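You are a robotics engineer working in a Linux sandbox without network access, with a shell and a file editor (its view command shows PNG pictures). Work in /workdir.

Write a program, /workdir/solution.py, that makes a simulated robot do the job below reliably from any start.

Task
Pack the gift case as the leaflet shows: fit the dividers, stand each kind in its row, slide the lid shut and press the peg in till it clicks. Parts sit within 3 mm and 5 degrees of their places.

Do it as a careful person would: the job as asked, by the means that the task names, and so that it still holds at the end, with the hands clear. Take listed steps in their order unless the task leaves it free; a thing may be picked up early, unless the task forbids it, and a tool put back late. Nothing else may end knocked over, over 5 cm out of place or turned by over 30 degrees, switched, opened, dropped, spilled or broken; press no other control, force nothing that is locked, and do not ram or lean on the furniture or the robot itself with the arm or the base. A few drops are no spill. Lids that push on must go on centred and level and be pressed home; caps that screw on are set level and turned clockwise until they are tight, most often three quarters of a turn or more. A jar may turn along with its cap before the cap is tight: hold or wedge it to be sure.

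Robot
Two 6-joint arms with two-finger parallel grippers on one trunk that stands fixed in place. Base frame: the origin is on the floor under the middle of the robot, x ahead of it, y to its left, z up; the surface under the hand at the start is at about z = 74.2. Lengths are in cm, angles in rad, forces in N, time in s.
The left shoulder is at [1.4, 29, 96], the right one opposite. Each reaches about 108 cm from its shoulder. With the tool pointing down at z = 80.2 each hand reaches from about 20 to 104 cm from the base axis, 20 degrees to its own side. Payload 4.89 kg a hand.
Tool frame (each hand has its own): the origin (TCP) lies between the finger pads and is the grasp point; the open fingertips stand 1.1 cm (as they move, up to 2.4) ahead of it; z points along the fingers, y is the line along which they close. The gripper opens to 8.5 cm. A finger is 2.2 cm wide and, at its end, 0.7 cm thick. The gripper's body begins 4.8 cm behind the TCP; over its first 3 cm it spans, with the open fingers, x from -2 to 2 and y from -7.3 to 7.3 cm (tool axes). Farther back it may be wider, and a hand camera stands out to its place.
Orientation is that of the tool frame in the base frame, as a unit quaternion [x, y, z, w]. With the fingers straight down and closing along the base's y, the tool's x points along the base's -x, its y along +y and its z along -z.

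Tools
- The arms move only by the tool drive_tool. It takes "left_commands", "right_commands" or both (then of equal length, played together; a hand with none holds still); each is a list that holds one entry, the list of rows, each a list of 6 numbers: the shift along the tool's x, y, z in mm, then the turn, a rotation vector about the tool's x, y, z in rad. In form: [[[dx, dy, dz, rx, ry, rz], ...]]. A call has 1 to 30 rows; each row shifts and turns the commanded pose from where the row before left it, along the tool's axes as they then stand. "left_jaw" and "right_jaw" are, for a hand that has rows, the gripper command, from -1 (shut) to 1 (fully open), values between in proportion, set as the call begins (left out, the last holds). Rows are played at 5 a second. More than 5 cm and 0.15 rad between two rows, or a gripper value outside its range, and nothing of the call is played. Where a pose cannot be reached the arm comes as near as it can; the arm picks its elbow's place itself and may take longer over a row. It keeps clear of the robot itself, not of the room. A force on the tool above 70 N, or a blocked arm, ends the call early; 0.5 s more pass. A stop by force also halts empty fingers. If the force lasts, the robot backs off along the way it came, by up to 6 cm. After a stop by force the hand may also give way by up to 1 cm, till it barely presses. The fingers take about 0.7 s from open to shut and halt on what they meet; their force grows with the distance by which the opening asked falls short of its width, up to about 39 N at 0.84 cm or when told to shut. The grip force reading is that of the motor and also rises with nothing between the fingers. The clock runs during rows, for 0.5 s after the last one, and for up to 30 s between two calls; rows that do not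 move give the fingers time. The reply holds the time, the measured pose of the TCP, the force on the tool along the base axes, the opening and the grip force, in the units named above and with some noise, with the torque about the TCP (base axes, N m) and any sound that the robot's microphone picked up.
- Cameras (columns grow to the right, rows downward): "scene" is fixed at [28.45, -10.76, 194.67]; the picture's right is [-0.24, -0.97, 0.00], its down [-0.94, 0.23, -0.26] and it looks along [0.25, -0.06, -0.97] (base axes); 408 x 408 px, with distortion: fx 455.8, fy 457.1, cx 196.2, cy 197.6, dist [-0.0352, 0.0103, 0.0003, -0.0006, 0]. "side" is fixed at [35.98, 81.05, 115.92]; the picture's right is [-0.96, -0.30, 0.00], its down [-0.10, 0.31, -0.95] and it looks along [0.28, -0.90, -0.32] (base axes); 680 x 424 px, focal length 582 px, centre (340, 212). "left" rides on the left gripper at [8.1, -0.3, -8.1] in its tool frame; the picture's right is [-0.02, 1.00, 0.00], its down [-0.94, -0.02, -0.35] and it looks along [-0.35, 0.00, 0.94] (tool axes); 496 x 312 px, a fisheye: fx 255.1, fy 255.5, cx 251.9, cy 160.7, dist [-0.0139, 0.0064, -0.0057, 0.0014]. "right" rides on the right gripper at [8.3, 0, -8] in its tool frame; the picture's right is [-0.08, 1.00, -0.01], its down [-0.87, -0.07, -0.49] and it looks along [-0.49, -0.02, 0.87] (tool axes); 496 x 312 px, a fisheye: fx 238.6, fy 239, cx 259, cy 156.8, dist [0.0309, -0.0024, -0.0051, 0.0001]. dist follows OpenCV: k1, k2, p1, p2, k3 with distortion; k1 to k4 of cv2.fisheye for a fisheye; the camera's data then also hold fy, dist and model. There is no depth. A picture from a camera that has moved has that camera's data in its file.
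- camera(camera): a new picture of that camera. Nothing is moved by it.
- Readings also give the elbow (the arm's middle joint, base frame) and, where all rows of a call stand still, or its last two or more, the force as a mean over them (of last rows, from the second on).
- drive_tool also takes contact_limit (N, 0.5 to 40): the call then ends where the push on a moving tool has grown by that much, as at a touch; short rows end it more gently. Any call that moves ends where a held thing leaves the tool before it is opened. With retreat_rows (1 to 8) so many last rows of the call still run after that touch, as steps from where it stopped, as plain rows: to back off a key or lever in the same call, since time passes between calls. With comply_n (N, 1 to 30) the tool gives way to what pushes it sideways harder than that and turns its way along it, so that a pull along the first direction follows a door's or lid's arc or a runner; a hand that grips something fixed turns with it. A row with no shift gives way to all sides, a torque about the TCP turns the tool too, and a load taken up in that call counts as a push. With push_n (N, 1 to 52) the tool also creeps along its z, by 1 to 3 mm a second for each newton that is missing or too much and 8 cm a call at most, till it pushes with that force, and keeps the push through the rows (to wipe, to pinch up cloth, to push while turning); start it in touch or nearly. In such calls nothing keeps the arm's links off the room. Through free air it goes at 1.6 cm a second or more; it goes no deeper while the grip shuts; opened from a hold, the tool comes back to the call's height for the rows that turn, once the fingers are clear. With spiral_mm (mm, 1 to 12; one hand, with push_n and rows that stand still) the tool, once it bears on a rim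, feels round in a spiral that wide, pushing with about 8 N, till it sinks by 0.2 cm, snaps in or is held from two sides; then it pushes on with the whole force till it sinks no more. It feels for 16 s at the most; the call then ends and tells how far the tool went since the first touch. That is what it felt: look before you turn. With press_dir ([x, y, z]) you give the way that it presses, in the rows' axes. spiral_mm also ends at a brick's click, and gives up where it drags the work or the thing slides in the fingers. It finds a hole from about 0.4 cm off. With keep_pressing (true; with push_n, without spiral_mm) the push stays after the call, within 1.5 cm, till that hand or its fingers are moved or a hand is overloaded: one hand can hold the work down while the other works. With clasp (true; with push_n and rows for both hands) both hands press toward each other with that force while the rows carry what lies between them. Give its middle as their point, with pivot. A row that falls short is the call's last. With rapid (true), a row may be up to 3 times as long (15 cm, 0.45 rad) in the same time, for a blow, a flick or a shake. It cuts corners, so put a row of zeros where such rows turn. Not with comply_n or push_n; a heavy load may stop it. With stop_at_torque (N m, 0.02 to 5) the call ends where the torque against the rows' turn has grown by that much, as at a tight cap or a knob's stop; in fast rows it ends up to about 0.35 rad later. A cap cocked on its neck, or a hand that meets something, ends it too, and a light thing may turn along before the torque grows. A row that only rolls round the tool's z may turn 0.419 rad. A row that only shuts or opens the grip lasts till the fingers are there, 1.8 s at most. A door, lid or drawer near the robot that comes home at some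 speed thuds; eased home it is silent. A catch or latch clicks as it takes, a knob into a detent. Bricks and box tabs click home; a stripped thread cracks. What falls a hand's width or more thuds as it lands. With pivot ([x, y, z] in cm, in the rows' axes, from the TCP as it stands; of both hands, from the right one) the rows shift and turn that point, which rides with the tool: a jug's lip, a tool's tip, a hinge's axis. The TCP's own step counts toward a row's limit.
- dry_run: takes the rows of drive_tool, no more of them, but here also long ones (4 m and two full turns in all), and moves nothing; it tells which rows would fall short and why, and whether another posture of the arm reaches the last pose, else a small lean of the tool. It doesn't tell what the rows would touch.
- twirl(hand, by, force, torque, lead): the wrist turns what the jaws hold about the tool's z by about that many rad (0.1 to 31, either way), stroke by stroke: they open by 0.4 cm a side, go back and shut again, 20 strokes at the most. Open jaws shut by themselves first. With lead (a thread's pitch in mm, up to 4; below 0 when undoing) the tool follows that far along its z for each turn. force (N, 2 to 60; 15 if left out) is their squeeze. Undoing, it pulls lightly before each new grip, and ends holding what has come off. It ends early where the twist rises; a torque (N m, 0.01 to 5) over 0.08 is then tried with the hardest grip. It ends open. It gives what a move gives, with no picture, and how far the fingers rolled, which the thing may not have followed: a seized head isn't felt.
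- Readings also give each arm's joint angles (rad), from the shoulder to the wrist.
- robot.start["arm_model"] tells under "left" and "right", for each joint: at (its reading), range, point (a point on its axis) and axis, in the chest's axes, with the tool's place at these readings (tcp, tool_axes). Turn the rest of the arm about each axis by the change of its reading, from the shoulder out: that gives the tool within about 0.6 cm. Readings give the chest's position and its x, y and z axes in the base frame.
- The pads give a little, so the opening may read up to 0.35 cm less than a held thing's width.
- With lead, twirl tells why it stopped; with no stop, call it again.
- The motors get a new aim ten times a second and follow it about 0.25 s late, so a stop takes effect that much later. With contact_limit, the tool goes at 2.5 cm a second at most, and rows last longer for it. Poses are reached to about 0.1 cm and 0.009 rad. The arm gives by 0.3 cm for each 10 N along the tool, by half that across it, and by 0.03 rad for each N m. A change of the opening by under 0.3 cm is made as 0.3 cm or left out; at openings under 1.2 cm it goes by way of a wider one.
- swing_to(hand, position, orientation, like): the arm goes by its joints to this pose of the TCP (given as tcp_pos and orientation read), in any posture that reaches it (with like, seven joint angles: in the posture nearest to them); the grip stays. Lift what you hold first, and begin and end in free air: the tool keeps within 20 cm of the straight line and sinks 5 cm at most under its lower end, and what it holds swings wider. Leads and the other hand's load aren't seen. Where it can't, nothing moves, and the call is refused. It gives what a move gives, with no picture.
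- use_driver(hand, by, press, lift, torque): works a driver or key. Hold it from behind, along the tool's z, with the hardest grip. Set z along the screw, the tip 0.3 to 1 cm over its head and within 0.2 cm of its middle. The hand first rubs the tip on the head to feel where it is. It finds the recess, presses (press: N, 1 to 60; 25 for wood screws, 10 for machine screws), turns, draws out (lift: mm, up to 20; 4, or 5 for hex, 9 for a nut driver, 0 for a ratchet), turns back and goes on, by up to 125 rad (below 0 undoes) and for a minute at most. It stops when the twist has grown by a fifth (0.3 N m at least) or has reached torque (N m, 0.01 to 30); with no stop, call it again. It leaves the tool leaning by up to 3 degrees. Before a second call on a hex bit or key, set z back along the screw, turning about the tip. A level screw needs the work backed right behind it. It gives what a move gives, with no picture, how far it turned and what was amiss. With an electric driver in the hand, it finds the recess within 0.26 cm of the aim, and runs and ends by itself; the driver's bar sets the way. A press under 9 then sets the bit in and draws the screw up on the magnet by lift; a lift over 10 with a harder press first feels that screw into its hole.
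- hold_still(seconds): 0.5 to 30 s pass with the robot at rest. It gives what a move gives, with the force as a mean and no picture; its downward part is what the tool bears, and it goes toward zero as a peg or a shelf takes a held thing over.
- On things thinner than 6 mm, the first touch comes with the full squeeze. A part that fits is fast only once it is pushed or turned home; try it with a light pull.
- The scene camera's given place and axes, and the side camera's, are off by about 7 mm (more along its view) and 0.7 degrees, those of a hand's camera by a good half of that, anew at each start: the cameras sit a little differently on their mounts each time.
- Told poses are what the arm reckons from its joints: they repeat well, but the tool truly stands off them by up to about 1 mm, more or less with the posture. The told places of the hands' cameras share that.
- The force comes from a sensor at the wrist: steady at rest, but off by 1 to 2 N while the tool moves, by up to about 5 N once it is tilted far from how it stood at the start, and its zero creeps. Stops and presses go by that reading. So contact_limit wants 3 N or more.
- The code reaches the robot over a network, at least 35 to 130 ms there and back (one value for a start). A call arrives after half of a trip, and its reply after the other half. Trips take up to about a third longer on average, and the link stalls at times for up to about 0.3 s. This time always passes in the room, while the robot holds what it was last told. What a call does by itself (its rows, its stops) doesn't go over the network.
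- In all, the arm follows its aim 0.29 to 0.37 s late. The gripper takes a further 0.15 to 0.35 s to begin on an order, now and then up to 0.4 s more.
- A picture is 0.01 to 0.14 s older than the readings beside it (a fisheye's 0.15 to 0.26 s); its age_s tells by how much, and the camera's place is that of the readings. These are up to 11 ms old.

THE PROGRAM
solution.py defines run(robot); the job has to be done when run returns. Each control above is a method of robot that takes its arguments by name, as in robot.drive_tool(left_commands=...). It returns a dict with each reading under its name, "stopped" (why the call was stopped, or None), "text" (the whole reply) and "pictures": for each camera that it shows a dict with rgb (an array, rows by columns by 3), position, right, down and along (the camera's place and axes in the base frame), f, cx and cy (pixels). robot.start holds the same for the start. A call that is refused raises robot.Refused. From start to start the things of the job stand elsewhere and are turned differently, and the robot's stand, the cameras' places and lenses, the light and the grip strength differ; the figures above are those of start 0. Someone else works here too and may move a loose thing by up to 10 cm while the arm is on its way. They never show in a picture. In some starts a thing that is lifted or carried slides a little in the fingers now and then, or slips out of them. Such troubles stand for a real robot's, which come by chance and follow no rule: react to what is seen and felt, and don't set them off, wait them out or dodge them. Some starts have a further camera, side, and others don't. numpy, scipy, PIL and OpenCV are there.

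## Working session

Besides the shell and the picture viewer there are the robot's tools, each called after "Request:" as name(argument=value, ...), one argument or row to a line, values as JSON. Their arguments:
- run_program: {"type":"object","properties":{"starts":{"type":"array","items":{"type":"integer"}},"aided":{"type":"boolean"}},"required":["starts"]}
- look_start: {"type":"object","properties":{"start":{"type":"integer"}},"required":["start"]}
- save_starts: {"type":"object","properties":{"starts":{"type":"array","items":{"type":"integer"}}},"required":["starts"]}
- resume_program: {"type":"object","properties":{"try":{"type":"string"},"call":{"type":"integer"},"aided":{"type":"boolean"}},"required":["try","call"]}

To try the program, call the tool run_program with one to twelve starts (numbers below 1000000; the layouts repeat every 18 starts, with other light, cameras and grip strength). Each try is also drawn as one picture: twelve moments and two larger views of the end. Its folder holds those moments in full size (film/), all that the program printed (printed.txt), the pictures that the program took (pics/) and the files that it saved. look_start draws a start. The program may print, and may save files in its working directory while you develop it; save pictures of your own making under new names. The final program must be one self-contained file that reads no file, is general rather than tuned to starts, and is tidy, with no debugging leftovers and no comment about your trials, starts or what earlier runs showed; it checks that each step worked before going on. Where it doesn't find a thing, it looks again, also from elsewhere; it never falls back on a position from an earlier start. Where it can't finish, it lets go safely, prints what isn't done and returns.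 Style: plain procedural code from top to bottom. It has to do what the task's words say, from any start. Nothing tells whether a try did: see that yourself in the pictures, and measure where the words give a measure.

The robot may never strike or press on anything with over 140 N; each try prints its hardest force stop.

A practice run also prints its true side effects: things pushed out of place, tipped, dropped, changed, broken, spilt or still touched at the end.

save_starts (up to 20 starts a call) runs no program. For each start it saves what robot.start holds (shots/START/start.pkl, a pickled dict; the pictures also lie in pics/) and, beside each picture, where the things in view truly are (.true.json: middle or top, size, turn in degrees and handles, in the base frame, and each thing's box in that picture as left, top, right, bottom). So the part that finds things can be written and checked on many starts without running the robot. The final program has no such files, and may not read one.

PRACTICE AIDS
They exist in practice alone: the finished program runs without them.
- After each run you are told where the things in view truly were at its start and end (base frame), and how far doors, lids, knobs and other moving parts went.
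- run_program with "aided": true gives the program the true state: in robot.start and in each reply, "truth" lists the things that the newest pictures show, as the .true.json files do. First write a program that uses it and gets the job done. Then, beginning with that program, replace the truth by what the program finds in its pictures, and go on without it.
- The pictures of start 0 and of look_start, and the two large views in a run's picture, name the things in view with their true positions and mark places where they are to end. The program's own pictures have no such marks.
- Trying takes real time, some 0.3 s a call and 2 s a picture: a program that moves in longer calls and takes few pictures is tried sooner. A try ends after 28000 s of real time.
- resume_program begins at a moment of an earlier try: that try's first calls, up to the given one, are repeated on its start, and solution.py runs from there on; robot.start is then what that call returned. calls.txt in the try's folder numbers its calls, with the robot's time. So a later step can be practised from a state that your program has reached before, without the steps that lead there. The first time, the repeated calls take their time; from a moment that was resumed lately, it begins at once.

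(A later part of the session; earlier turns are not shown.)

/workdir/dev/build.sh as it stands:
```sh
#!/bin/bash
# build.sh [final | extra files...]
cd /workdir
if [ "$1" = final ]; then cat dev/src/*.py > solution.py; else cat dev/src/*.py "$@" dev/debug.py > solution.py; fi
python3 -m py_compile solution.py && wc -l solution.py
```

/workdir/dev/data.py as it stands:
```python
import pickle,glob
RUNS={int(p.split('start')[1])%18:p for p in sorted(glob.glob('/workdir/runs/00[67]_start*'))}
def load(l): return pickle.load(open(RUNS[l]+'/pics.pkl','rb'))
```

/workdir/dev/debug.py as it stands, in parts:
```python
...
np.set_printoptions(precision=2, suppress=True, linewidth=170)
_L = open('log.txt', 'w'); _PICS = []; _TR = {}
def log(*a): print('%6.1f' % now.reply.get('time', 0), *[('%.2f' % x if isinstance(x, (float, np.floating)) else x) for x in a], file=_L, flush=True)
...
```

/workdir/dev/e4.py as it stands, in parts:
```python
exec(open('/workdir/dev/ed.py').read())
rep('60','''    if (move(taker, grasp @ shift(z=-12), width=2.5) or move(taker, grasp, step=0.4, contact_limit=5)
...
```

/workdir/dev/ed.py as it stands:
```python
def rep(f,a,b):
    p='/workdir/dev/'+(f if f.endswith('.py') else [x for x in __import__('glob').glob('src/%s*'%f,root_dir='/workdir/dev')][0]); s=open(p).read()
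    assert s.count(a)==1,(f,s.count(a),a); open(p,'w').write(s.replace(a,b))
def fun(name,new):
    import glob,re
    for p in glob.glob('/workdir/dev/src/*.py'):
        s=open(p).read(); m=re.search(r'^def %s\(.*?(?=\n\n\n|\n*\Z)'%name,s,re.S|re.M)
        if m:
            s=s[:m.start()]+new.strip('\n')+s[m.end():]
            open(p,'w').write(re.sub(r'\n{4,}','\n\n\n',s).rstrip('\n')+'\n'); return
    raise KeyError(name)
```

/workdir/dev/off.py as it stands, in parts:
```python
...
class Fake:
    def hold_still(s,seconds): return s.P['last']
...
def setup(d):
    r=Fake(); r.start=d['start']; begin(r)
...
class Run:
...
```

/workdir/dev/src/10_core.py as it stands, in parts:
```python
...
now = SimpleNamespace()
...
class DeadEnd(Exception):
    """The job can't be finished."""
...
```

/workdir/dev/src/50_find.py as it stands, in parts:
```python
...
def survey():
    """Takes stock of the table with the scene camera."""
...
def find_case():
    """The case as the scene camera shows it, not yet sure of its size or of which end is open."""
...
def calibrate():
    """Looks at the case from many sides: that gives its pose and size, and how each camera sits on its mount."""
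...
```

```bash
cd /workdir && cat dev/src/30_vision.py
```

```text
# ---------------------------------------------------------------- pictures

ON_TABLE = (0, 1, 5)
STANDING = (0, 1, 2, 5)
IN_FINGERS = (0, 2, 4)


def ramp(values, low, high):
    return np.clip((values - low) / (high - low), 0, 1)


def tints_of(view):
    """For each tint, how much every pixel shows it; the table top in the same picture is the reference."""
    colours = cv2.GaussianBlur(view.rgb, (0, 0), 0.7) + 8
    on_table = project(view, grid(range(50, 100, 2), range(-50, 50, 2), [now.table]))
    if view.camera not in now.balance:
        # The table is the coolest colour about; a warm cast that would make it grey is taken out.
        red, green, blue = sample(colours, on_table).T
        now.balance[view.camera] = np.clip(np.percentile([1, *2 * red[green > 50] / (green + blue)[green > 50]], 25) / 0.86, 1, 1.25)
    red, green, blue = np.moveaxis(np.minimum(colours * now.balance[view.camera] ** np.array([0, 1, 1]), 263, dtype=np.float32), -1, 0)
    warm, sunny = (red - green) / (red + green), (green - blue) / (green + blue)
    cool = (green + blue - 2 * red) / np.sqrt(red + green + blue)
    probes = sample(np.dstack([cool, sunny, red, green]), on_table)
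    bare = probes[(probes[:, 0] > 0.3) & (probes[:, 3] > 50)]
    if len(bare) > 20:
        now.table_colour = np.median(bare, 0)
    table_cool, table_sunny, table_red, table_green = now.table_colour
    not_table = ramp(cool / table_cool, 0.45, 0.1)
    return {"table": (1 - not_table) * ramp(sunny - table_sunny, 0.1, 0.05) * ramp(green / table_green, 0.2, 0.35),
            "pale": not_table * ramp(red, min(table_red, 190), min(1.45 * table_red, 235)),
            "busy": cv2.dilate(length(grain_of(view, 0.8)[..., :2]), np.ones((3, 3))),
            "shade": ramp(warm, 0.0, -0.04) * ramp(green / table_green, 0.5, 0.35),
            "dark": ramp(warm, -0.02, 0.03) * ramp(green / table_green, 1.1, 0.7),
            "red": ramp(warm - 0.9 * np.clip(sunny, 0, 0.3), 0.0, 0.12),
            "yellow": ramp(sunny - warm, 0.0, 0.16) * ramp(warm, -0.06, -0.025) * ramp(red / table_red, 0.7, 1.1),
            "green": ramp(sunny - table_sunny, 0.01, 0.1) * ramp(warm, 0.04, -0.02) * ramp(green / table_green, 1.2, 0.85)}


def take(camera):
    settle()
    picture = now.robot.camera(camera=camera)["pictures"][camera]
    told = shift(*picture["position"] - now.bias[camera])
    told[:3, :3] = np.c_[picture["right"], picture["down"], picture["along"]]
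    fisheye = picture.get("model") == "fisheye"
    dist = np.r_[picture.get("dist", []), np.zeros(5)]
    rgb = np.asarray(picture["rgb"], np.float32)
    view = SimpleNamespace(camera=camera, told=told, rgb=rgb, grain={}, fisheye=fisheye,
                           bend=np.r_[dist[[3, 2, 1, 0] if fisheye else [4, 1, 0]], 1],
                           focal=np.array([picture["f"], picture.get("fy", picture["f"])]),
                           centre=np.array([picture["cx"], picture["cy"]]),
                           grippers=[(tool(hand), gripper_shape(round(opening(hand), 1))) for hand in HANDS])
    view.tints = tints_of(view)
    if now.held:
        now.held.thing.pose = tool(now.held.hand) @ now.held.pose
    return view


def camera_pose(view):
    fix = now.camera_fix[view.camera]
    return view.told @ shift(*fix[:3]) @ turn(*fix[3:])


def project(view, points):
    local = apply(inverse(camera_pose(view)), points)
    aside = np.hypot(local[..., 0], local[..., 1]) + 1e-9
    radius = np.arctan2(aside, local[..., 2])
    radius = np.minimum(radius, 1.5) if view.fisheye else np.tan(np.minimum(radius, 0.95))
    return view.centre + view.focal * local[..., :2] * (radius * np.polyval(view.bend, radius ** 2) / aside)[..., None]


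def sample(image, pixels):
    flat = np.r_[pixels.reshape(-1, 2), [[0, 0]]].astype(np.float32)
    parts = [cv2.remap(image, flat[None, k:k + 30000], None, cv2.INTER_LINEAR)[0] for k in range(0, len(flat), 30000)]
    return np.concatenate(parts)[:-1].reshape(pixels.shape[:-1] + image.shape[2:])


def in_picture(view, pixels, border=3):
    return ((pixels > border) & (pixels < np.array(view.rgb.shape[1::-1]) - 1 - border)).all(-1)


def pixels_per_cm(view, point):
    return view.focal[0] / length(point - view.told[:3, 3])


def blocked(eye, points, solids, grow):
    """Which of the sight lines from the eye to the points pass through a solid."""
    hit = np.zeros(len(points), bool)
    for solid in solids:
        outside = points @ solid.faces[:, :3].T + solid.faces[:, 3] - grow
        rate = (eye - points) @ solid.faces[:, :3].T + 1e-12
        crossing = -outside / rate
        hit |= np.where(rate < 0, crossing, 0).max(1).clip(0) < np.where(rate > 0, crossing, 1).min(1).clip(None, 0.8)
    return hit


def visible(view, points, things):
    eye = camera_pose(view)[:3, 3]
    clear = in_picture(view, project(view, points))
    bodies = [(pose, form, 1.0, 0.2) for pose, form in view.grippers]
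    bodies += [(thing.pose, thing.shape, now.scale, -0.03) for thing in things if thing.kind != "clutter"]
    for pose, form, scale, grow in bodies:
        back = inverse(pose)
        clear[clear] = ~blocked(apply(back, eye) / scale, apply(back, points[clear]) / scale, form.solids, grow)
    return clear


def others(thing):
    return [other for other in now.things if other is not thing and not (thing and other.kind == thing.kind == "case")]


def edges_in(view, thing):
    """The edges of a thing that this view shows, with the outlines of its round sides."""
    edges = [thing.shape.edges]
    eye = apply(inverse(thing.pose), camera_pose(view)[:3, 3]) / now.scale
    for radius, low, upper_radius, high in TURNED.get(thing.kind, []):
        if radius == upper_radius and length(eye[:2]) > 1.6 * radius:
            for side in (-1, 1):
                angle = np.arctan2(eye[1], eye[0]) + side * np.arccos(radius / length(eye[:2]))
                line = [(radius * np.cos(angle), radius * np.sin(angle), z) for z in (low + 0.2 * (high - low), high)]
                edges.append(outline(line, False, (0.1 + 0.1 * radius) * length(eye) / length(eye[:2]), lit=False))
    edges = np.vstack(edges)
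    return edges[visible(view, points_of(thing.pose, edges[:, :3]), others(thing) + [thing])]


def patches_in(view, thing):
    return [(tint, weight, points[visible(view, points_of(thing.pose, points), others(thing))])
            for tint, weight, points in thing.shape.patches]


def edge_pixels(view, pose, edges):
    """Where edges lie in a picture, and their normals there."""
    pixels = project(view, points_of(pose, edges[:, :3]))
    ahead = unit(project(view, points_of(pose, edges[:, :3] + 0.02 * edges[:, 3:6])) - pixels)
    return pixels, ahead[..., ::-1] * [1, -1]


def grain_of(view, blur):
    """How clearly each pixel lies on an edge (as cosine and sine of twice its direction), and the slope of red."""
    if blur not in view.grain:
        smooth = cv2.GaussianBlur(view.rgb, (0, 0), blur)
        down, right = (blur * slope for slope in np.gradient(smooth, axis=(0, 1)))
        power = (right ** 2 + down ** 2).sum(-1) + (3 + 0.05 * smooth.mean(-1)) ** 2
        view.grain[blur] = np.dstack([(right ** 2 - down ** 2).sum(-1) / power, 2 * (right * down).sum(-1) / power,
                                      right[..., 0], down[..., 0]])
    return view.grain[blur]


def blur_for(pixels):
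    return 0.8 * 2 ** int(np.clip(np.log2(pixels), 0, 2))


def edge_score(view, poses, edges, blur):
    pixels, normals = edge_pixels(view, poses, edges)
    cosine, sine, right, down = np.moveaxis(sample(grain_of(view, blur), pixels), -1, 0)
    x, y = normals[..., 0], normals[..., 1]
    plausible = edges[:, 6] * (right * x + down * y) >= 0
    return (plausible * (cosine * (x * x - y * y) + sine * 2 * x * y)).sum(-1) / (len(edges) + 5)


def tint_score(view, poses, patches):
    return sum(weight * sample(view.tints[tint], project(view, points_of(poses, points))).sum(-1) / max(len(points), 1)
               for tint, weight, points in patches)


def nudged(pose, frame, axes, amounts):
    """The pose after shifts (axes 0 to 2) and turns (3 to 5) in a frame, one for each row of amounts."""
    motion = np.zeros((len(amounts), 6))
    motion[:, list(axes)] = amounts
    steps = np.tile(np.eye(4), (len(motion), 1, 1))
    steps[:, :3, 3], steps[:, :3, :3] = motion[:, :3], Rotation.from_rotvec(motion[:, 3:]).as_matrix()
    return frame @ steps @ inverse(frame) @ pose


def freedoms(thing):
    return ON_TABLE[:2] if thing.kind in TURNED and tilt_of(thing.pose) < 0.1 else ON_TABLE


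def match(view, thing, doubt, frame=None, axes=None):
    """Moves a thing, by about doubt at most, to where it agrees best with a picture. Returns the score."""
    axes = axes or freedoms(thing)
    pattern = grid(*[np.arange(-3, 4) / (1 if axis < 3 else thing.shape.size) for axis in axes])
    density = pixels_per_cm(view, middle_of(thing))
    # Colours tell little against the wood of the case, between the fingers, or of a divider that may show only its edge.
    tinted = not (thing.packed or now.held and now.held.thing is thing or thing.astray and thing.kind in DIVIDER_END)
    step = doubt / 3
    while True:
        poses = nudged(thing.pose, shift(*middle_of(thing)) if frame is None else frame, axes, step * pattern)
        patches = patches_in(view, thing) if tinted else []
        scores = tint_score(view, poses, patches) + edge_score(view, poses, edges_in(view, thing), blur_for(step * density))
        thing.pose = poses[np.argmax(scores - 1e-4 * length(pattern))]
        if step * density < 0.7:
            return scores.max()
        step /= 2.5


def edge_hits(view, thing, span):
    """For the edges in view, the picture's edge within span pixels: edges, places, normals, bright sides."""
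    edges = edges_in(view, thing)
    pixels, normals = edge_pixels(view, thing.pose, edges)
    offsets = np.arange(-span - 1, span + 1.1, 0.5)
    across = pixels[:, None] + offsets[:, None] * normals[:, None]
    profiles = sample(cv2.GaussianBlur(view.rgb, (0, 0), 0.7), across)
    slopes = profiles[:, 2:] - profiles[:, :-2]
    strength, rows = length(slopes), np.arange(len(edges))
    peaks = (strength[:, 1:-1] >= strength[:, :-2]) & (strength[:, 1:-1] > strength[:, 2:])
    peaks &= edges[:, 6:] * slopes[:, 1:-1, 0] >= 0
    best = np.argmax(peaks * strength[:, 1:-1] / (1 + (offsets[2:-2] / span) ** 2), 1)
    before, peak, after = (strength[rows, best + k] for k in range(3))
    offset = offsets[best + 2] + 0.25 * (before - after) / np.minimum(before - 2 * peak + after, -1e-6)
    found = peaks[rows, best] & (peak > 8)
    return SimpleNamespace(view=view, count=len(edges), edges=edges[found], normals=normals[found],
                           pixels=(pixels + offset[:, None] * normals)[found],
                           bright=np.sign(slopes[rows, best + 1].sum(-1))[found])


def solve(hits, thing, frame, axes, spread, cameras=(), sizing=False):
    """Least squares over edge hits for a thing's pose, and on request the cameras and the scale."""
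    start, count = thing.pose, len(axes)
    usual = np.r_[np.zeros(count), 0.2, [now.scale] * sizing, np.zeros(6 * len(cameras))]
    leeway = np.r_[np.where(np.array(axes) < 3, 2.0, 0.3), 0.1, [1.0] * sizing, ([0.7] * 3 + [0.012] * 3) * len(cameras)]

    def misses(values):
        thing.pose = nudged(start, frame, axes, values[None, :count])[0]
        if sizing:
            now.scale = values[count + 1]
        now.camera_fix.update(zip(cameras, values[count + 1 + sizing:].reshape(-1, 6)))
        # Bright faces spill a little over their edges: values[count] is that spill in pixels.
        return np.concatenate([((project(hit.view, points_of(thing.pose, hit.edges[:, :3])) - hit.pixels) * hit.normals).sum(1)
                               - values[count] * hit.bright for hit in hits])

    def costs(values):
        miss = misses(values)
        return np.r_[np.sign(miss) * spread * np.sqrt(np.log1p((miss / spread) ** 2)), (values - usual) / leeway]

    guess = np.r_[usual[:count + 1 + sizing], np.ravel([now.camera_fix[name] for name in cameras])]
    left = misses(least_squares(costs, guess, x_scale=leeway, ftol=1e-5, max_nfev=30).x)
    return (abs(left) < 0.8).sum() / (5 + sum(hit.count for hit in hits))


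def fit(views, thing, frame=None, axes=None, spans=(2.5, 1.5), **more):
    """Fits a thing's edges to the pictures. Returns the share of them that agree."""
    axes = freedoms(thing) if axes is None else axes
    frame = shift(*middle_of(thing)) if frame is None else frame
    for span in spans:
        share = solve([edge_hits(view, thing, span) for view in views], thing, frame, axes, span / 3, **more)
    return share


def unexplained(view):
    """A mask of the picture without the things that are known."""
    mask = np.ones(view.rgb.shape[:2], np.uint8)
    for thing in now.things:
        for solid in thing.shape.solids:
            pixels = project(view, points_of(thing.pose, solid.points))
            cv2.fillConvexPoly(mask, cv2.convexHull(pixels.round().astype(np.int32)), 0)
    return cv2.erode(mask, np.ones((3, 3)))


def search(view, kind, places, attitudes, doubt, count):
    """The likeliest sightings of a kind of thing among the given places on the table, the best first."""
    form = SHAPES[kind]
    points = form.patches[0][2]
    open_to_question = unexplained(view) * np.max([view.tints[tint] for tint, _, own in form.patches if own is points], 0)
    poses = []
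    for attitude in attitudes:
        probes = places[:, None] + points_of(attitude, points[::max(1, len(points) // 4)])
        likely = places[sample(open_to_question, project(view, probes)).mean(1) > 0.2]
        poses.append(nudged(attitude, np.eye(4), (0, 1, 2), np.vstack([likely, places[:1]])))
    scores = np.concatenate([tint_score(view, stack, form.patches) for stack in poses])
    poses = np.vstack(poses)
    sightings = []
    while len(sightings) < count and scores.max() > 0.05:
        thing = new_thing(kind, poses[np.argmax(scores)])
        alike = (poses[:, :3, :3] * thing.pose[:3, :3]).sum((1, 2)) > 2.3
        scores[alike & (length(points_of(poses, form.middle)[:, 0] - middle_of(thing)) < 2 + form.size / 5)] = 0
        thing.score = match(view, thing, doubt) + fit([view], thing, spans=(1.5,))
        sightings.append(thing)
    return sorted(sightings, key=lambda thing: -thing.score)
```

```bash
cd /workdir && cat runs/032_start391/pics/014_left.json; echo; ls -la --time-style=full-iso runs/032_start391 runs/032_start391/pics/080* runs/032_start391/pics/075* runs/021_start301/{calls.txt,log.txt} runs/021_start301/pics/080* | cut -c24-; cat > dev/t44.py <<'E'
exec(open('/workdir/dev/off.py').read()); import json,faulthandler,resource; faulthandler.enable()
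R=Run('023_start301'); path='runs/%s/pics/'%sys.argv[1]; setup(R.d)
fs=[f for f in sorted(glob.glob(path+'*.png')) if not os.path.basename(f).startswith('000')]
def P(k):
    j=json.load(open(fs[k][:-3]+'json')); p=dict(R.pics[k]); p.update({a:(np.array(b) if isinstance(b,list) else b) for a,b in j.items()}); p['rgb']=np.array(Image.open(fs[k]).convert('RGB')); return p
_take=take; it=iter(range(len(fs)))
def take(cam):
    p=P(next(it)); now.robot.P=p; now.reply=p['last']; return _take(cam)
def park(*a): pass
def look_at(hand,*a): return take(hand)
find_case(); survey(); t0=time.time()
try: calibrate()
except StopIteration: pass
print(time.time()-t0,now.case.score,now.scale,now.case.pose,resource.getrusage(0).ru_maxrss//1024)
E
timeout 280 python3 dev/t44.py 032_start391 2>&1 | tail -20 & timeout 280 python3 dev/t44.py 021_start301 2>&1 | tail -20; wait
```

```text
{"position": [70.13, -4.51, 111.53], "right": [0.5833, 0.8085, 0.0779], "down": [0.6996, -0.5488, 0.4577], "along": [0.4128, -0.2125, -0.8858], "f": 270.6, "cx": 252.0, "cy": 146.6, "fy": 271.0, "dist": [0.0172, -0.0053, -0.0022, 0.0024], "model": "fisheye", "age_s": 0.223}
t   1307 1970-01-01 00:00:00.000000000 +0000 runs/021_start301/calls.txt
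t    360 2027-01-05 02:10:05.715483636 +0000 runs/021_start301/log.txt
t    271 1970-01-01 00:00:00.000000000 +0000 runs/021_start301/pics/080_right.json
t 228181 1970-01-01 00:00:00.000000000 +0000 runs/021_start301/pics/080_right.png
t    273 1970-01-01 00:00:00.000000000 +0000 runs/032_start391/pics/075_right.json
t 226103 1970-01-01 00:00:00.000000000 +0000 runs/032_start391/pics/075_right.png
t    274 1970-01-01 00:00:00.000000000 +0000 runs/032_start391/pics/080_right.json
t 225311 1970-01-01 00:00:00.000000000 +0000 runs/032_start391/pics/080_right.png



ent    4096 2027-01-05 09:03:08.072668388 +0000 .
ent    4096 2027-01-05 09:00:45.660661580 +0000 ..
ent    1307 1970-01-01 00:00:00.000000000 +0000 calls.txt
ent    4096 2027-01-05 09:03:07.220668347 +0000 film
ent 1352496 1970-01-01 00:00:00.000000000 +0000 film.png
ent     362 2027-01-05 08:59:41.388658507 +0000 log.txt
ent    4096 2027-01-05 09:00:45.285102856 +0000 pics
ent       0 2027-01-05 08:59:16.736657329 +0000 printed.txt
ent  112288 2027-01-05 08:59:16.418730255 +0000 solution.py
36.89768958091736 0.8908373520385796 1.0602795349302603 [[ -0.41   0.91   0.    79.92]
 [ -0.91  -0.41   0.   -11.38]
 [  0.     0.     1.    73.58]
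 [  0.     0.     0.     1.  ]] 414
36.58727025985718 0.9074398249452954 1.0604525768247153 [[ -0.41   0.91   0.    79.96]
 [ -0.91  -0.41   0.   -11.31]
 [  0.     0.     1.    73.64]
 [  0.     0.     0.     1.  ]] 425
```

```bash
cd /workdir && grep -H "END cpu" runs/*/log.txt | awk '$5=="MB"{print $6, $4, $1}' | sort -n | tail -4; python3 -c "import cv2,numpy,scipy; print(cv2.__version__,numpy.__version__,scipy.__version__, cv2.getNumThreads())"; for d in runs/0[12]*_start* runs/03*_start*; do [ -f $d/log.txt ] && ! grep -q "END" $d/log.txt && echo "no end $d $(tail -1 $d/calls.txt)"; done | tail; python3 - <<'E'
import glob,re
for f in sorted(glob.glob('/workdir/runs/03[12]_*/calls.txt')+glob.glob('/workdir/runs/023_*/calls.txt')):
    L=[l.split() for l in open(f)]; L=[l for l in L if l[0].isdigit()]; t=[float(l[1]) for l in L]
    g=sorted([(round(b-a),i+2) for i,(a,b) in enumerate(zip(t,t[1:]))])[-3:]
    print(f[14:26],g,end='; ')
E
cat /sys/fs/cgroup/memory.events /sys/fs/cgroup/memory.max 2>/dev/null; ulimit -a | head -20; ls /var/crash /tmp/core* runs/032_start391/core* 2>&1 | head
```

```text
431 359.60 runs/031_start363/log.txt:1981.6
431 529.04 runs/024_start330/log.txt:1929.7
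435 140.60 runs/023_start295/log.txt:1030.6
435 522.75 runs/024_start332/log.txt:2328.6
4.12.0 2.3.5 1.16.1 2
no end runs/021_start301 66 94.7 s camera
no end runs/032_start391 66 90.2 s camera
023_start289 [(17, 412), (18, 386), (34, 67)]; 023_start291 [(17, 337), (19, 512), (31, 67)]; 023_start293 [(14, 73), (16, 395), (34, 67)]; 023_start295 [(13, 414), (21, 358), (33, 67)]; 023_start298 [(18, 428), (18, 449), (33, 63)]; 023_start299 [(19, 465), (22, 439), (33, 67)]; 023_start300 [(11, 73), (11, 266), (34, 67)]; 023_start301 [(14, 487), (19, 458), (34, 67)]; 023_start304 [(16, 396), (16, 425), (34, 67)]; 023_start305 [(12, 391), (15, 363), (34, 67)]; 031_start360 [(20, 495), (24, 599), (33, 67)]; 031_start361 [(22, 495), (34, 67), (34, 564)]; 031_start362 [(18, 444), (21, 416), (34, 67)]; 031_start363 [(17, 924), (18, 536), (33, 67)]; 031_start364 [(25, 923), (32, 547), (34, 75)]; 031_start370 [(19, 631), (19, 920), (34, 67)]; 032_start380 [(17, 431), (19, 403), (34, 67)]; 032_start383 [(14, 403), (33, 68), (33, 431)]; 032_start384 [(17, 422), (18, 394), (34, 67)]; 032_start385 [(13, 73), (20, 385), (34, 67)]; 032_start386 [(13, 73), (14, 361), (34, 67)]; 032_start387 [(31, 96), (33, 77), (34, 67)]; 032_start388 [(13, 69), (15, 484), (33, 63)]; 032_start389 [(16, 397), (20, 369), (34, 67)]; 032_start390 [(11, 73), (17, 394), (34, 67)]; 032_start391 [(4, 7), (5, 37), (10, 9)]; 032_start392 [(14, 73), (14, 253), (34, 67)]; 032_start393 [(18, 463), (22, 77), (34, 67)]; real-time non-blocking time  (microseconds, -R) unlimited
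core file size              (blocks, -c) 0
data seg size               (kbytes, -d) unlimited
scheduling priority                 (-e) 0
file size                   (blocks, -f) unlimited
pending signals                     (-i) 15873
max locked memory           (kbytes, -l) 8192
max memory size             (kbytes, -m) unlimited
open files                          (-n) 20000
pipe size                (512 bytes, -p) 8
POSIX message queues         (bytes, -q) 819200
real-time priority                  (-r) 0
stack size                  (kbytes, -s) 8192
cpu time                   (seconds, -t) unlimited
max user processes                  (-u) 15873
virtual memory              (kbytes, -v) unlimited
file locks                          (-x) unlimited
ls: cannot access '/var/crash': No such file or directory
ls: cannot access '/tmp/core*': No such file or directory
ls: cannot access 'runs/032_start391/core*': No such file or directory
```

```bash
cd /workdir && cat > solution.py <<'E'
import time, os, resource
import numpy as np
def run(robot):
    f = open('log.txt', 'w')
    print({k: v for k, v in os.environ.items() if 'THREADS' in k}, file=f, flush=True)
    robot.hold_still(seconds=0.5)
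    t0, c0 = time.time(), time.process_time()
    a = np.random.rand(3000, 18)
    while time.time() - t0 < 200:
        t = time.time()
        while time.time() - t < 4: np.linalg.svd(a, full_matrices=False)
        print('%.0f %.0f' % (time.time() - t0, time.process_time() - c0), file=f, flush=True)
    robot.hold_still(seconds=0.5)
    print('long computation survived')
E
```

```text
(no output)
```

Request:
run_program(
  starts=[391],
  aided=true,
)

```text
start 391: the program ran to its end; ended at 32 s after 2 calls; force stops 0; side effects: none; picture: runs/033_start391/film.png
truly, at the start (base frame, cm): pine gift case middle [79.8, -11.6, 79.6], turned -114.0 degrees; long divider middle [86.8, 14.8, 76.9], turned 67.0 degrees; short divider middle [93.5, 11.9, 76.9], turned 67.0 degrees; long divider middle [90.1, 13.4, 76.9], turned 67.0 degrees; short divider middle [96.9, 10.5, 76.9], turned 67.0 degrees; small oil bottle middle [60.2, -44.2, 78.1], turned 75.0 degrees; small oil bottle middle [59.7, -18.6, 78.1], turned 82.0 degrees; small oil bottle middle [100.0, -14.9, 78.1], turned -57.0 degrees; small honey jar middle [59.2, -35.8, 77.8], turned -75.0 degrees; small honey jar middle [98.7, -30.0, 77.8], turned -110.0 degrees; small honey jar middle [67.2, -26.5, 77.8], turned 96.0 degrees; round paprika tin middle [76.1, 11.5, 77.8], turned -14.0 degrees; round paprika tin middle [76.8, 20.6, 77.8], turned -124.0 degrees; round paprika tin middle [79.1, 34.8, 77.8], turned -158.0 degrees; sliding lid middle [90.0, -50.6, 75.1], turned -131.0 degrees; red locking peg middle [59.5, -56.8, 74.6], turned 140.0 degrees
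truly, at the end (base frame, cm): pine gift case middle [79.8, -11.6, 79.6], turned -114.0 degrees; long divider middle [86.8, 14.8, 76.9], turned 67.0 degrees; short divider middle [93.5, 11.9, 76.9], turned 67.0 degrees; long divider middle [90.1, 13.4, 76.9], turned 67.0 degrees; short divider middle [96.9, 10.5, 76.9], turned 67.0 degrees; small oil bottle middle [60.2, -44.2, 78.1], turned 75.0 degrees; small oil bottle middle [59.7, -18.6, 78.1], turned 82.0 degrees; small oil bottle middle [100.0, -14.9, 78.1], turned -57.0 degrees; small honey jar middle [59.2, -35.8, 77.8], turned -75.0 degrees; small honey jar middle [98.7, -30.0, 77.8], turned -110.0 degrees; small honey jar middle [67.2, -26.5, 77.8], turned 96.0 degrees; round paprika tin middle [76.1, 11.5, 77.8], turned -14.0 degrees; round paprika tin middle [76.8, 20.6, 77.8], turned -124.0 degrees; round paprika tin middle [79.1, 34.8, 77.8], turned -158.0 degrees; sliding lid middle [90.0, -50.6, 75.1], turned -131.0 degrees; red locking peg middle [59.5, -56.8, 74.6], turned 140.0 degrees
long computation survived
```

```bash
cd /workdir && head -3 runs/033_start391/log.txt; tail -2 runs/033_start391/log.txt
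```

```text
{'OPENBLAS_NUM_THREADS': '1', 'OMP_NUM_THREADS': '1'}
4 4
8 8
196 195
200 198
```

```bash
cd /workdir && python3 - <<'E'
exec(open('/workdir/dev/ed.py').read())
rep('debug.py',"_L = open('log.txt', 'w');","_L = open('log.txt', 'w'); __import__('faulthandler').enable(_L);")
E
cat > dev/x9.py <<'E'

def pack_all(): raise DeadEnd('test over')
E
dev/build.sh dev/x9.py; cat > dev/t45.py <<'E'
import mmap,ctypes,numpy as np,cv2,faulthandler,sys; faulthandler.enable()
libc=ctypes.CDLL(None); keep=[]
def guarded(a,end):
    G=1<<22; n=-(-a.nbytes//4096)*4096; m=mmap.mmap(-1,n+2*G); keep.append(m); p=ctypes.addressof(ctypes.c_char.from_buffer(m))
    for o in (0,n+G): assert libc.mprotect(ctypes.c_void_p(p+o),ctypes.c_size_t(G),0)==0
    b=np.frombuffer(m,a.dtype,a.size,G+(n-a.nbytes)*end).reshape(a.shape); b[...]=a; return b
rg=np.random.default_rng(0)
for ch in [(),(3,),(4,)]:
  for dt in (np.float32,np.uint8,np.float64):
    for end in (0,1):
        im=guarded((rg.random((312,496)+ch)*200).astype(dt),end)
        for n in [1,2,3,5,8,17,1000,29999,30000]*3:
            px=guarded((rg.uniform(-3,3,(1,n,2))+rg.choice([0,1],(1,n,2))*[495,311]).astype(np.float32),end); cv2.remap(im,px,None,cv2.INTER_LINEAR)
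            px=guarded((rg.normal(0,1,(1,n,2))*10**rg.uniform(1,10,(1,n,2))).astype(np.float32),end); cv2.remap(im,px,None,cv2.INTER_LINEAR)
        for s in (.7,.8,1.6,3.2): cv2.GaussianBlur(im,(0,0),s)
    print(ch,dt.__name__,'ok',flush=True)
E
python3 dev/t45.py 2>&1 | tail -12
```

```text
2181 solution.py
() float32 ok
() uint8 ok
() float64 ok
(3,) float32 ok
(3,) uint8 ok
(3,) float64 ok
(4,) float32 ok
(4,) uint8 ok
(4,) float64 ok
```

Request:
run_program(
  starts=[391,301],
  aided=true,
)

```text
start 391: the program ran to its end; ended at 129 s after 73 calls; force stops 0; side effects: none; picture: runs/034_start391/film.png
truly, at the start (base frame, cm): pine gift case middle [79.8, -11.6, 79.6], turned -114.0 degrees; long divider middle [86.8, 14.8, 76.9], turned 67.0 degrees; short divider middle [93.5, 11.9, 76.9], turned 67.0 degrees; long divider middle [90.1, 13.4, 76.9], turned 67.0 degrees; short divider middle [96.9, 10.5, 76.9], turned 67.0 degrees; small oil bottle middle [60.2, -44.2, 78.1], turned 75.0 degrees; small oil bottle middle [59.7, -18.6, 78.1], turned 82.0 degrees; small oil bottle middle [100.0, -14.9, 78.1], turned -57.0 degrees; small honey jar middle [59.2, -35.8, 77.8], turned -75.0 degrees; small honey jar middle [98.7, -30.0, 77.8], turned -110.0 degrees; small honey jar middle [67.2, -26.5, 77.8], turned 96.0 degrees; round paprika tin middle [76.1, 11.5, 77.8], turned -14.0 degrees; round paprika tin middle [76.8, 20.6, 77.8], turned -124.0 degrees; round paprika tin middle [79.1, 34.8, 77.8], turned -158.0 degrees; sliding lid middle [90.0, -50.6, 75.1], turned -131.0 degrees; red locking peg middle [59.5, -56.8, 74.6], turned 140.0 degrees
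truly, at the end (base frame, cm): pine gift case middle [79.8, -11.6, 79.6], turned -114.0 degrees; long divider middle [86.8, 14.8, 76.9], turned 67.0 degrees; short divider middle [93.5, 11.9, 76.9], turned 67.0 degrees; long divider middle [90.1, 13.4, 76.9], turned 67.0 degrees; short divider middle [96.9, 10.5, 76.9], turned 67.0 degrees; small oil bottle middle [60.2, -44.2, 78.1], turned 75.0 degrees; small oil bottle middle [59.7, -18.6, 78.1], turned 82.0 degrees; small oil bottle middle [100.0, -14.9, 78.1], turned -57.0 degrees; small honey jar middle [59.2, -35.8, 77.8], turned -75.0 degrees; small honey jar middle [98.7, -30.0, 77.8], turned -110.0 degrees; small honey jar middle [67.2, -26.5, 77.8], turned 96.0 degrees; round paprika tin middle [76.1, 11.5, 77.8], turned -14.0 degrees; round paprika tin middle [76.8, 20.6, 77.8], turned -124.0 degrees; round paprika tin middle [79.1, 34.8, 77.8], turned -158.0 degrees; sliding lid middle [90.0, -50.6, 75.1], turned -131.0 degrees; red locking peg middle [59.5, -56.8, 74.6], turned 140.0 degrees
Stopped: test over. Not done: long divider, long divider, short divider, short divider, bottle, bottle, bottle, jar, jar, jar, tin, tin, tin, lid, peg, locking.

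start 301: the program ran to its end; ended at 129 s after 72 calls; force stops 0; side effects: none; picture: runs/034_start301/film.png
truly, at the start (base frame, cm): pine gift case middle [79.8, -11.6, 79.6], turned -114.0 degrees; long divider middle [86.8, 14.8, 76.9], turned 67.0 degrees; short divider middle [93.5, 11.9, 76.9], turned 67.0 degrees; long divider middle [90.1, 13.4, 76.9], turned 67.0 degrees; short divider middle [96.9, 10.5, 76.9], turned 67.0 degrees; small oil bottle middle [60.2, -44.2, 78.1], turned 75.0 degrees; small oil bottle middle [59.7, -18.6, 78.1], turned 82.0 degrees; small oil bottle middle [100.0, -14.9, 78.1], turned -57.0 degrees; small honey jar middle [59.2, -35.8, 77.8], turned -75.0 degrees; small honey jar middle [98.7, -30.0, 77.8], turned -110.0 degrees; small honey jar middle [67.2, -26.5, 77.8], turned 96.0 degrees; round paprika tin middle [76.1, 11.5, 77.8], turned -14.0 degrees; round paprika tin middle [76.8, 20.6, 77.8], turned -124.0 degrees; round paprika tin middle [79.1, 34.8, 77.8], turned -158.0 degrees; sliding lid middle [90.0, -50.6, 75.1], turned -131.0 degrees; red locking peg middle [59.5, -56.8, 74.6], turned 140.0 degrees
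truly, at the end (base frame, cm): pine gift case middle [79.8, -11.6, 79.6], turned -114.0 degrees; long divider middle [86.8, 14.8, 76.9], turned 67.0 degrees; short divider middle [93.5, 11.9, 76.9], turned 67.0 degrees; long divider middle [90.1, 13.4, 76.9], turned 67.0 degrees; short divider middle [96.9, 10.5, 76.9], turned 67.0 degrees; small oil bottle middle [60.2, -44.2, 78.1], turned 75.0 degrees; small oil bottle middle [59.7, -18.6, 78.1], turned 82.0 degrees; small oil bottle middle [100.0, -14.9, 78.1], turned -57.0 degrees; small honey jar middle [59.2, -35.8, 77.8], turned -75.0 degrees; small honey jar middle [98.7, -30.0, 77.8], turned -110.0 degrees; small honey jar middle [67.2, -26.5, 77.8], turned 96.0 degrees; round paprika tin middle [76.1, 11.5, 77.8], turned -14.0 degrees; round paprika tin middle [76.8, 20.6, 77.8], turned -124.0 degrees; round paprika tin middle [79.1, 34.8, 77.8], turned -158.0 degrees; sliding lid middle [90.0, -50.6, 75.1], turned -131.0 degrees; red locking peg middle [59.5, -56.8, 74.6], turned 140.0 degrees
Stopped: test over. Not done: long divider, long divider, short divider, short divider, bottle, bottle, bottle, jar, jar, jar, tin, tin, tin, lid, peg, locking.
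```

```bash
cd /workdir && for d in runs/032_start38[6-9] runs/032_start39* runs/021_start29[7-9] runs/021_start30* runs/034*; do echo $d $(for f in solution.py printed.txt log.txt pics film; do stat -c %y $d/$f | cut -c12-21; done); done; python3 --version; uname -a; ps aux | cut -c1-160 | head -20
```

```text
runs/032_start386 09:00:41.2 09:00:41.5 09:21:17.7 09:20:40.5 09:21:42.0
runs/032_start387 09:00:44.9 09:21:51.5 09:21:51.5 09:21:42.6 09:22:20.7
runs/032_start388 08:59:16.2 09:17:22.4 09:17:22.4 09:17:10.5 09:17:52.9
runs/032_start389 09:00:45.6 09:00:45.9 09:24:35.7 09:23:58.7 09:25:03.9
runs/032_start390 09:00:00.8 09:15:52.5 09:15:52.5 09:15:29.8 09:16:10.3
runs/032_start391 08:59:16.4 08:59:16.7 08:59:41.3 09:00:45.2 09:03:07.2
runs/032_start392 08:59:15.9 09:10:30.1 09:10:30.1 09:10:22.2 09:10:49.7
runs/032_start393 08:59:59.4 08:59:59.7 09:26:51.6 09:25:43.6 09:27:32.8
runs/021_start297 02:11:20.5 02:11:20.9 02:39:01.0 02:38:19.6 02:39:26.7
runs/021_start299 02:10:23.3 02:58:02.9 02:58:07.8 02:57:59.7 02:59:10.4
runs/021_start300 02:09:36.2 02:41:48.1 02:41:53.1 02:41:48.0 02:42:27.7
runs/021_start301 02:09:36.0 02:09:36.3 02:10:05.7 02:11:25.9 02:14:33.4
runs/021_start302 02:10:23.9 02:10:24.2 02:37:30.3 02:36:59.9 02:37:54.7
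runs/021_start303 02:11:20.4 02:11:20.7 02:40:03.2 02:39:06.8 02:40:37.2
runs/034_start301 09:38:25.4 09:40:57.7 09:40:57.7 09:40:51.2 09:41:04.4
runs/034_start391 09:38:24.8 09:40:56.0 09:40:56.0 09:40:50.2 09:41:03.4
Python 3.13.15
Linux vm 7.3.0-fc-v793 #1 SMP PREEMPT_DYNAMIC Tue Jan  1 00:00:00 UTC 1980 x86_64 GNU/Linux
USER       PID %CPU %MEM    VSZ   RSS TTY      STAT START   TIME COMMAND
root         1  0.3  0.3  67336 14352 ?        S<Ll Jan04   3:41 /process_api --firecracker-init --addr 0.0.0.0:2024 --max-ws-buffer-size 32768 --block-local-co
root         2  0.0  0.0      0     0 ?        S    Jan04   0:00 [kthreadd]
root         3  0.0  0.0      0     0 ?        S    Jan04   0:00 [pool_workqueue_release]
root         4  0.0  0.0      0     0 ?        I<   Jan04   0:00 [kworker/R-rcu_gp]
root         5  0.0  0.0      0     0 ?        I<   Jan04   0:00 [kworker/R-sync_wq]
root         6  0.0  0.0      0     0 ?        I<   Jan04   0:00 [kworker/R-kvfree_rcu_reclaim]
root         7  0.0  0.0      0     0 ?        I<   Jan04   0:00 [kworker/R-slub_flushwq]
root         8  0.0  0.0      0     0 ?        I<   Jan04   0:00 [kworker/R-netns]
root        10  0.0  0.0      0     0 ?        I<   Jan04   0:00 [kworker/0:0H-kblockd]
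root        13  0.0  0.0      0     0 ?        I<   Jan04   0:00 [kworker/R-mm_percpu_wq]
root        14  0.0  0.0      0     0 ?        S    Jan04   0:00 [ksoftirqd/0]
root        15  0.0  0.0      0     0 ?        I    Jan04   0:09 [rcu_preempt]
root        16  0.0  0.0      0     0 ?        S    Jan04   0:00 [rcu_exp_par_gp_kthread_worker/0]
root        17  0.0  0.0      0     0 ?        S    Jan04   0:00 [rcu_exp_gp_kthread_worker]
root        18  0.0  0.0      0     0 ?        S    Jan04   0:00 [migration/0]
root        19  0.0  0.0      0     0 ?        I<   Jan04   0:00 [kworker/R-vmap_drain]
root        20  0.0  0.0      0     0 ?        I<   Jan04   0:00 [kworker/R-vmap_drain_helpers]
root        21  0.0  0.0      0     0 ?        S    Jan04   0:00 [cpuhp/0]
root        22  0.0  0.0      0     0 ?        S    Jan04   0:00 [cpuhp/1]
```

```bash
cd /workdir && for s in 032_start380 032_start389; do echo $s; grep calibrated runs/$s/log.txt | cut -c1-130; grep -B2 "FETCH lid" runs/$s/log.txt | head -1;  sed -n '/gripped lid/,/PLACED lid/p' runs/$s/log.txt | cut -c1-130 | grep -v survey | head -30; done; grep -B7 ASTRAY runs/032_start3{80,84,85,90,93}/log.txt | grep -E "gripped|brought|lower|ASTRAY|touch" | cut -c15-17,26-140
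```

```text
032_start380
 131.6 calibrated 1.0001 73.16 0.87 [-0.02 -0.06 -0.07] [-0.01  0.08  0.12] err [ 0.    0.07 -0.03] yaw 0.2 tilt 0.0/0 [ 0.59 -0.1
 913.7   case left pic 77 0.97 err [ 0.03  0.08 -0.03] yaw 0.2 tilt 0.0/0
 937.3  gripped lid right cost 1.03 w 2.00 2.01 slack 2.40 hold [0.   0.   3.47] [ 0.  0. -1.]
 946.9   brought pic 80 err [-0.02 -0.11 -0.  ] yaw 0.3 tilt 0.1/0
 948.2   load pic 81 err [-0.02 -0.07 -0.12] yaw 0.3 tilt 0.1/0
 960.1    touch [ 0.7  0.  -3.9] [ 74.33 -23.5   86.73]
 966.1   load pic 82 err [ 0.   -0.04 -0.11] yaw 0.2 tilt 1.3/1
 967.8    touch [ 1.2 -1.5 -1.4] [ 74.18 -29.99  86.75]
 972.7   load pic 83 err [ 0.04 -0.02 -0.08] yaw 0.2 tilt 0.1/0
 974.4    touch [ 0.6 -0.8 -1.3] [ 74.46 -29.85  86.8 ]
 979.7   load pic 84 err [ 0.02 -0.04 -0.11] yaw 0.2 tilt 0.2/0
 981.4    touch [-0.1 -1.1 -1. ] [ 74.39 -30.61  87.03]
 985.6   load pic 85 err [ 0.04 -0.   -0.12] yaw 0.4 tilt 0.4/0
 987.5    touch [ 0.5 -3.1 -0.9] [ 74.33 -30.69  86.45]
 991.5   load pic 86 err [-0.02 -0.06 -0.1 ] yaw -0.2 tilt 0.4/0
 993.1    touch [ 1.1 -0.9 -1.2] [ 73.99 -30.2   86.82]
 998.0   load pic 87 err [-0.04 -0.1  -0.15] yaw 0.3 tilt 0.2/0
 999.9    touch [-0.4 -1.3 -0.9] [ 74.56 -29.99  86.74]
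1004.8   load pic 88 err [-0.02 -0.01 -0.02] yaw 0.3 tilt 0.5/1
1006.7    touch [-0.4 -1.9 -0.8] [ 74.42 -30.58  87.27]
1011.0   load pic 89 err [-0.01 -0.05 -0.13] yaw 0.3 tilt 0.5/1
1013.0    touch [-0.4 -2.2 -1. ] [ 74.33 -30.64  86.2 ]
1015.9 !! TROUBLE the lid does not slide (pic 89)
1028.7   case left pic 90 0.97 err [-0.03  0.08 -0.03] yaw 0.3 tilt 0.0/0
1053.3   INSPECT pic 94 0.89 slid [ 0.06 -0.   -0.05] [ 0.   -0.34  0.  ] err [ 0.09 -0.05 -0.1 ] yaw 0.1 tilt 1.3/1
1063.9   brought pic 95 err [ 0.01 -0.09 -0.14] yaw 0.2 tilt 0.1/0
1065.1   load pic 96 err [ 0.01  0.01 -0.05] yaw 0.2 tilt 0.2/0
1087.0    touch [-0.4 -2.5 -1.8] [74.21 -7.54 86.66]
1098.7   case right pic 97 0.98 err [-0.06  0.09 -0.03] yaw 0.3 tilt 0.0/0
1098.7   locate lid right pic 97 True 1.58 err [0.05 0.1  0.07] yaw 0.4 tilt 0.0/0
1098.7 PLACED lid 0.15
032_start389
 133.0 calibrated 0.9822 74.25 0.94 [0.02 0.03 0.02] [-0.01 -0.03 -0.05] err [-0.01 -0.04 -0.05] yaw 0.2 tilt 0.0/0 [ 0.16 -0.5   
 843.6   case left pic 74 0.99 err [-0.03 -0.02 -0.05] yaw 0.2 tilt 0.0/0
 868.2  gripped lid right cost 3.13 w 7.86 7.95 slack 0.66 hold [-0.   -0.08  2.65] [ 0.    0.3  -0.96]
 875.7   brought pic 77 err [-0.01  0.01  0.03] yaw 0.2 tilt 0.3/0
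 877.1   load pic 78 err [ 0.04  0.02 -0.  ] yaw 0.2 tilt 0.0/0
 888.7    touch [ 0.6  2.3 -4.3] [ 71.54 -13.11  86.7 ]
 896.1   load pic 79 err [-0.04 -0.03  0.04] yaw 0.3 tilt 0.5/0
 897.8    touch [ 0.5  0.9 -3. ] [ 72.91 -21.86  86.69]
 902.1   load pic 80 err [-0.04 -0.03 -0.02] yaw 0.2 tilt 0.3/1
 907.4    touch [-1.3  2.  -2.8] [ 72.6  -18.17  86.64]
 914.5   load pic 81 err [-0.05  0.02  0.03] yaw -0.2 tilt 0.3/1
 930.3    touch [-0.5  2.6 -2.1] [70.11 -4.4  86.53]
 940.0   load pic 82 err [-0.03  0.04 -0.03] yaw 0.2 tilt 0.2/0
 941.7    touch [-0.1  0.7 -2.8] [ 73.15 -21.82  86.39]
 945.8   load pic 83 err [-0.01  0.01  0.02] yaw 0.2 tilt 0.2/0
 947.5    touch [ 0.   2.2 -2.9] [ 72.69 -21.43  86.64]
 952.4   load pic 84 err [-0.01 -0.03 -0.  ] yaw 0.1 tilt 0.4/0
 954.4    touch [ 0.   2.1 -2.7] [ 73.29 -21.32  86.71]
 959.3   load pic 85 err [-0.01 -0.01  0.01] yaw 0.2 tilt 0.2/0
 961.2    touch [ 0.5  1.3 -3.1] [ 73.12 -21.7   87.21]
 965.6   load pic 86 err [-0.04 -0.04 -0.01] yaw 0.1 tilt 0.3/0
 967.5    touch [ 0.1  0.3 -2.7] [ 73.08 -21.79  86.19]
 970.5 !! TROUBLE the lid does not slide (pic 86)
 982.7   case left pic 87 0.99 err [-0.05 -0.04 -0.05] yaw 0.1 tilt 0.0/0
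1008.8   INSPECT pic 91 0.93 slid [ 0.   -0.04 -0.04] [ 0.12  0.   -0.  ] err [-0.04 -0.04 -0.04] yaw 0.2 tilt 16.7/17
1019.0   brought pic 92 err [-0.03  0.01 -0.11] yaw -0.3 tilt 0.1/0
1020.4   load pic 93 err [-0.01  0.01 -0.08] yaw -0.3 tilt 0.2/0
1042.0    touch [ 0.  -0.1 -2.9] [69.07  0.58 86.64]
1052.5   case right pic 94 0.84 err [-0.04 -0.06 -0.05] yaw 0.2 tilt 0.0/0
1052.5   locate lid right pic 94 True 1.83 err [-0.06  0.01  0.05] yaw 0.1 tilt 0.0/0
1052.5 PLACED lid 0.08
380- 458.3  gripped bottle right cost 1.39 w 2.75 2.79 slack 2.40 hold [-0.37 -0.37  9.43] [ 0.1   0.1  -0.99]
380- 466.7   brought pic 44 err [ 0.14 -0.09 -0.07] tilt 0.2/1
380- 474.8    touch [ 0.9 -1.5  0.9] [ 80.3  -13.35  83.48]
380- 477.9   lower -0.00 [ 0.9 -1.5  0.9]
380: 486.3 PLACED bottle 0.34 ASTRAY bottle
384- 537.0  gripped jar right cost 0.76 w 4.27 4.24 slack 2.40 hold [0.   0.   8.92] [ 0.  0. -1.]
384- 546.6   brought pic 52 err [0.07 0.02 0.4 ] tilt 0.3/0
384- 554.9    touch [ 0.  -0.2 -1.3] [75.09  2.3  84.07]
384- 557.6   lower 0.40 [ 0.  -0.2 -1.3]
384: 565.8 PLACED jar 0.25 ASTRAY jar
385- 381.4  gripped bottle right cost 1.33 w 2.78 2.84 slack 2.40 hold [-0.53  0.    9.51] [ 0.14  0.   -0.99]
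385- 390.1   brought pic 40 err [0.09 0.07 0.14] tilt 0.2/0
385- 399.4    touch [ 0.4 -0.1 -1.9] [80.97 -4.79 84.15]
385- 402.2   lower 0.03 [ 0.4 -0.1 -1.9]
385: 410.9 PLACED bottle 0.21 ASTRAY bottle
390- 599.1  gripped jar left cost 0.94 w 4.29 4.28 slack 2.40 hold [-0.16 -0.03  9.04] [ 0.14  0.02 -0.99]
390- 608.1   brought pic 60 err [0.06 0.01 0.13] tilt 0.3/0
390- 616.3    touch [ 0.1 -0.1 -1.7] [83.29  1.46 84.36]
390- 619.5   lower 0.03 [ 0.1 -0.1 -1.7]
390: 627.2 PLACED jar 0.22 ASTRAY jar
393- 988.7  gripped tin right cost 4.00 w 4.97 4.93 slack 2.40 hold [ 0.77 -0.14  9.03] [-0.14  0.02 -0.99]
393- 997.9   brought pic 78 err [ 0.03  0.   -0.03] tilt 0.3/0
393-1006.3    touch [-0.1  1.6  0.3] [ 73.47 -20.96  83.82]
393-1009.3   lower 0.01 [-0.1  1.6  0.3]
393:1017.3 PLACED tin 0.20 ASTRAY tin
```

```bash
cd /workdir && cat dev/resume.py; python3 - <<'E'
import pickle
d=pickle.load(open('runs/032_start380/pics.pkl','rb'))
for k in range(81,90): print({a:b for a,b in d['pics'][k]['last'].items() if 'right' in a and ('force' in a or 'torque' in a)})
E
```

```text
# usage: resume.py RUN:PIC[:kind:x,y,z] ... -> writes dev/x_state.py (restore(robot) + run); prints the call numbers
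exec(open('/workdir/dev/off.py').read())
import base64,zlib
S=[]
for a in sys.argv[1:]:
    a=a.split(':'); R=Run(a[0]); k=int(a[1]); st=dict(R.pics[k]['state']); st['start']={q:R.d['start'][q] for q in ('arm_model','chest position')}; st['time']=R.pics[k]['last']['time']
    st['lost']=(a[2],eval(a[3])) if len(a)>2 else None; S.append(st)
    print(a[0],'call',[int(l.split()[0]) for l in open(R.path+'/calls.txt') if 'camera' in l][k-len(R.pics)]-1)
open('/workdir/dev/x_state.py','w').write('''
def restore(robot):
    import base64, zlib, pickle
    st = min(pickle.loads(zlib.decompress(base64.b64decode(%r))), key=lambda st: abs(st['time'] - robot.start['time']))
    robot.start.update(st['start']); _begin0(robot)
    for key in ('scale', 'table', 'table_edges', 'table_colour', 'camera_fix', 'bias', 'balance', 'wall'): setattr(now, key, st.get(key, getattr(now, key, None)))
    for (kind, pose, packed, form), (astray, fallen) in zip(st['things'], st['flags']):
        t = new_thing(kind, pose, form or (FALLEN if fallen else SEATED if packed else SHAPES)[kind]); t.packed, t.astray = packed, astray; now.things.append(t)
    now.case = all_of('case')[0]; now.aim = {h: tool(h) for h in HANDS}
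    if st['lost']: now.lost = new_thing(st['lost'][0], shift(*st['lost'][1]))
_begin0, begin = begin, restore
def get_bearings():
    if now.lost: hunt(now.lost.kind, middle_of(now.lost))
'''%base64.b64encode(zlib.compress(pickle.dumps(S))))
{'right_wrist_force': [-0.4, -0.4, -0.9], 'right_mean force': [-0.42, -0.42, -0.9], 'right_torque': [0.05, -0.06, 0.0], 'right_grip_force': 35.0}
{'right_wrist_force': [1.2, -0.8, -1.4], 'right_mean force': [0.89, -0.79, -1.4], 'right_torque': [0.12, 0.17, -0.01], 'right_grip_force': 34.3}
{'right_wrist_force': [-0.6, 0.1, -1.2], 'right_mean force': [-0.42, 0.06, -1.27], 'right_torque': [-0.03, -0.06, -0.01], 'right_grip_force': 34.4}
{'right_wrist_force': [0.1, -0.5, -0.8], 'right_mean force': [0.29, -0.63, -0.9], 'right_torque': [0.07, 0.02, -0.02], 'right_grip_force': 34.8}
{'right_wrist_force': [0.1, -0.6, -1.5], 'right_mean force': [0.15, -0.68, -1.44], 'right_torque': [0.07, 0.02, -0.02], 'right_grip_force': 34.4}
{'right_wrist_force': [0.5, -0.7, -0.6], 'right_mean force': [0.4, -0.74, -0.56], 'right_torque': [0.1, 0.08, -0.01], 'right_grip_force': 34.6}
{'right_wrist_force': [0.3, -1.0, -0.5], 'right_mean force': [0.18, -1.13, -0.32], 'right_torque': [0.16, 0.06, -0.01], 'right_grip_force': 35.0}
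{'right_wrist_force': [0.3, -0.4, -0.7], 'right_mean force': [0.5, -0.56, -1.0], 'right_torque': [0.05, 0.07, -0.03], 'right_grip_force': 35.5}
{'right_wrist_force': [0.0, -0.8, -1.1], 'right_mean force': [-0.03, -0.62, -1.12], 'right_torque': [0.1, 0.02, -0.03], 'right_grip_force': 34.4}
```

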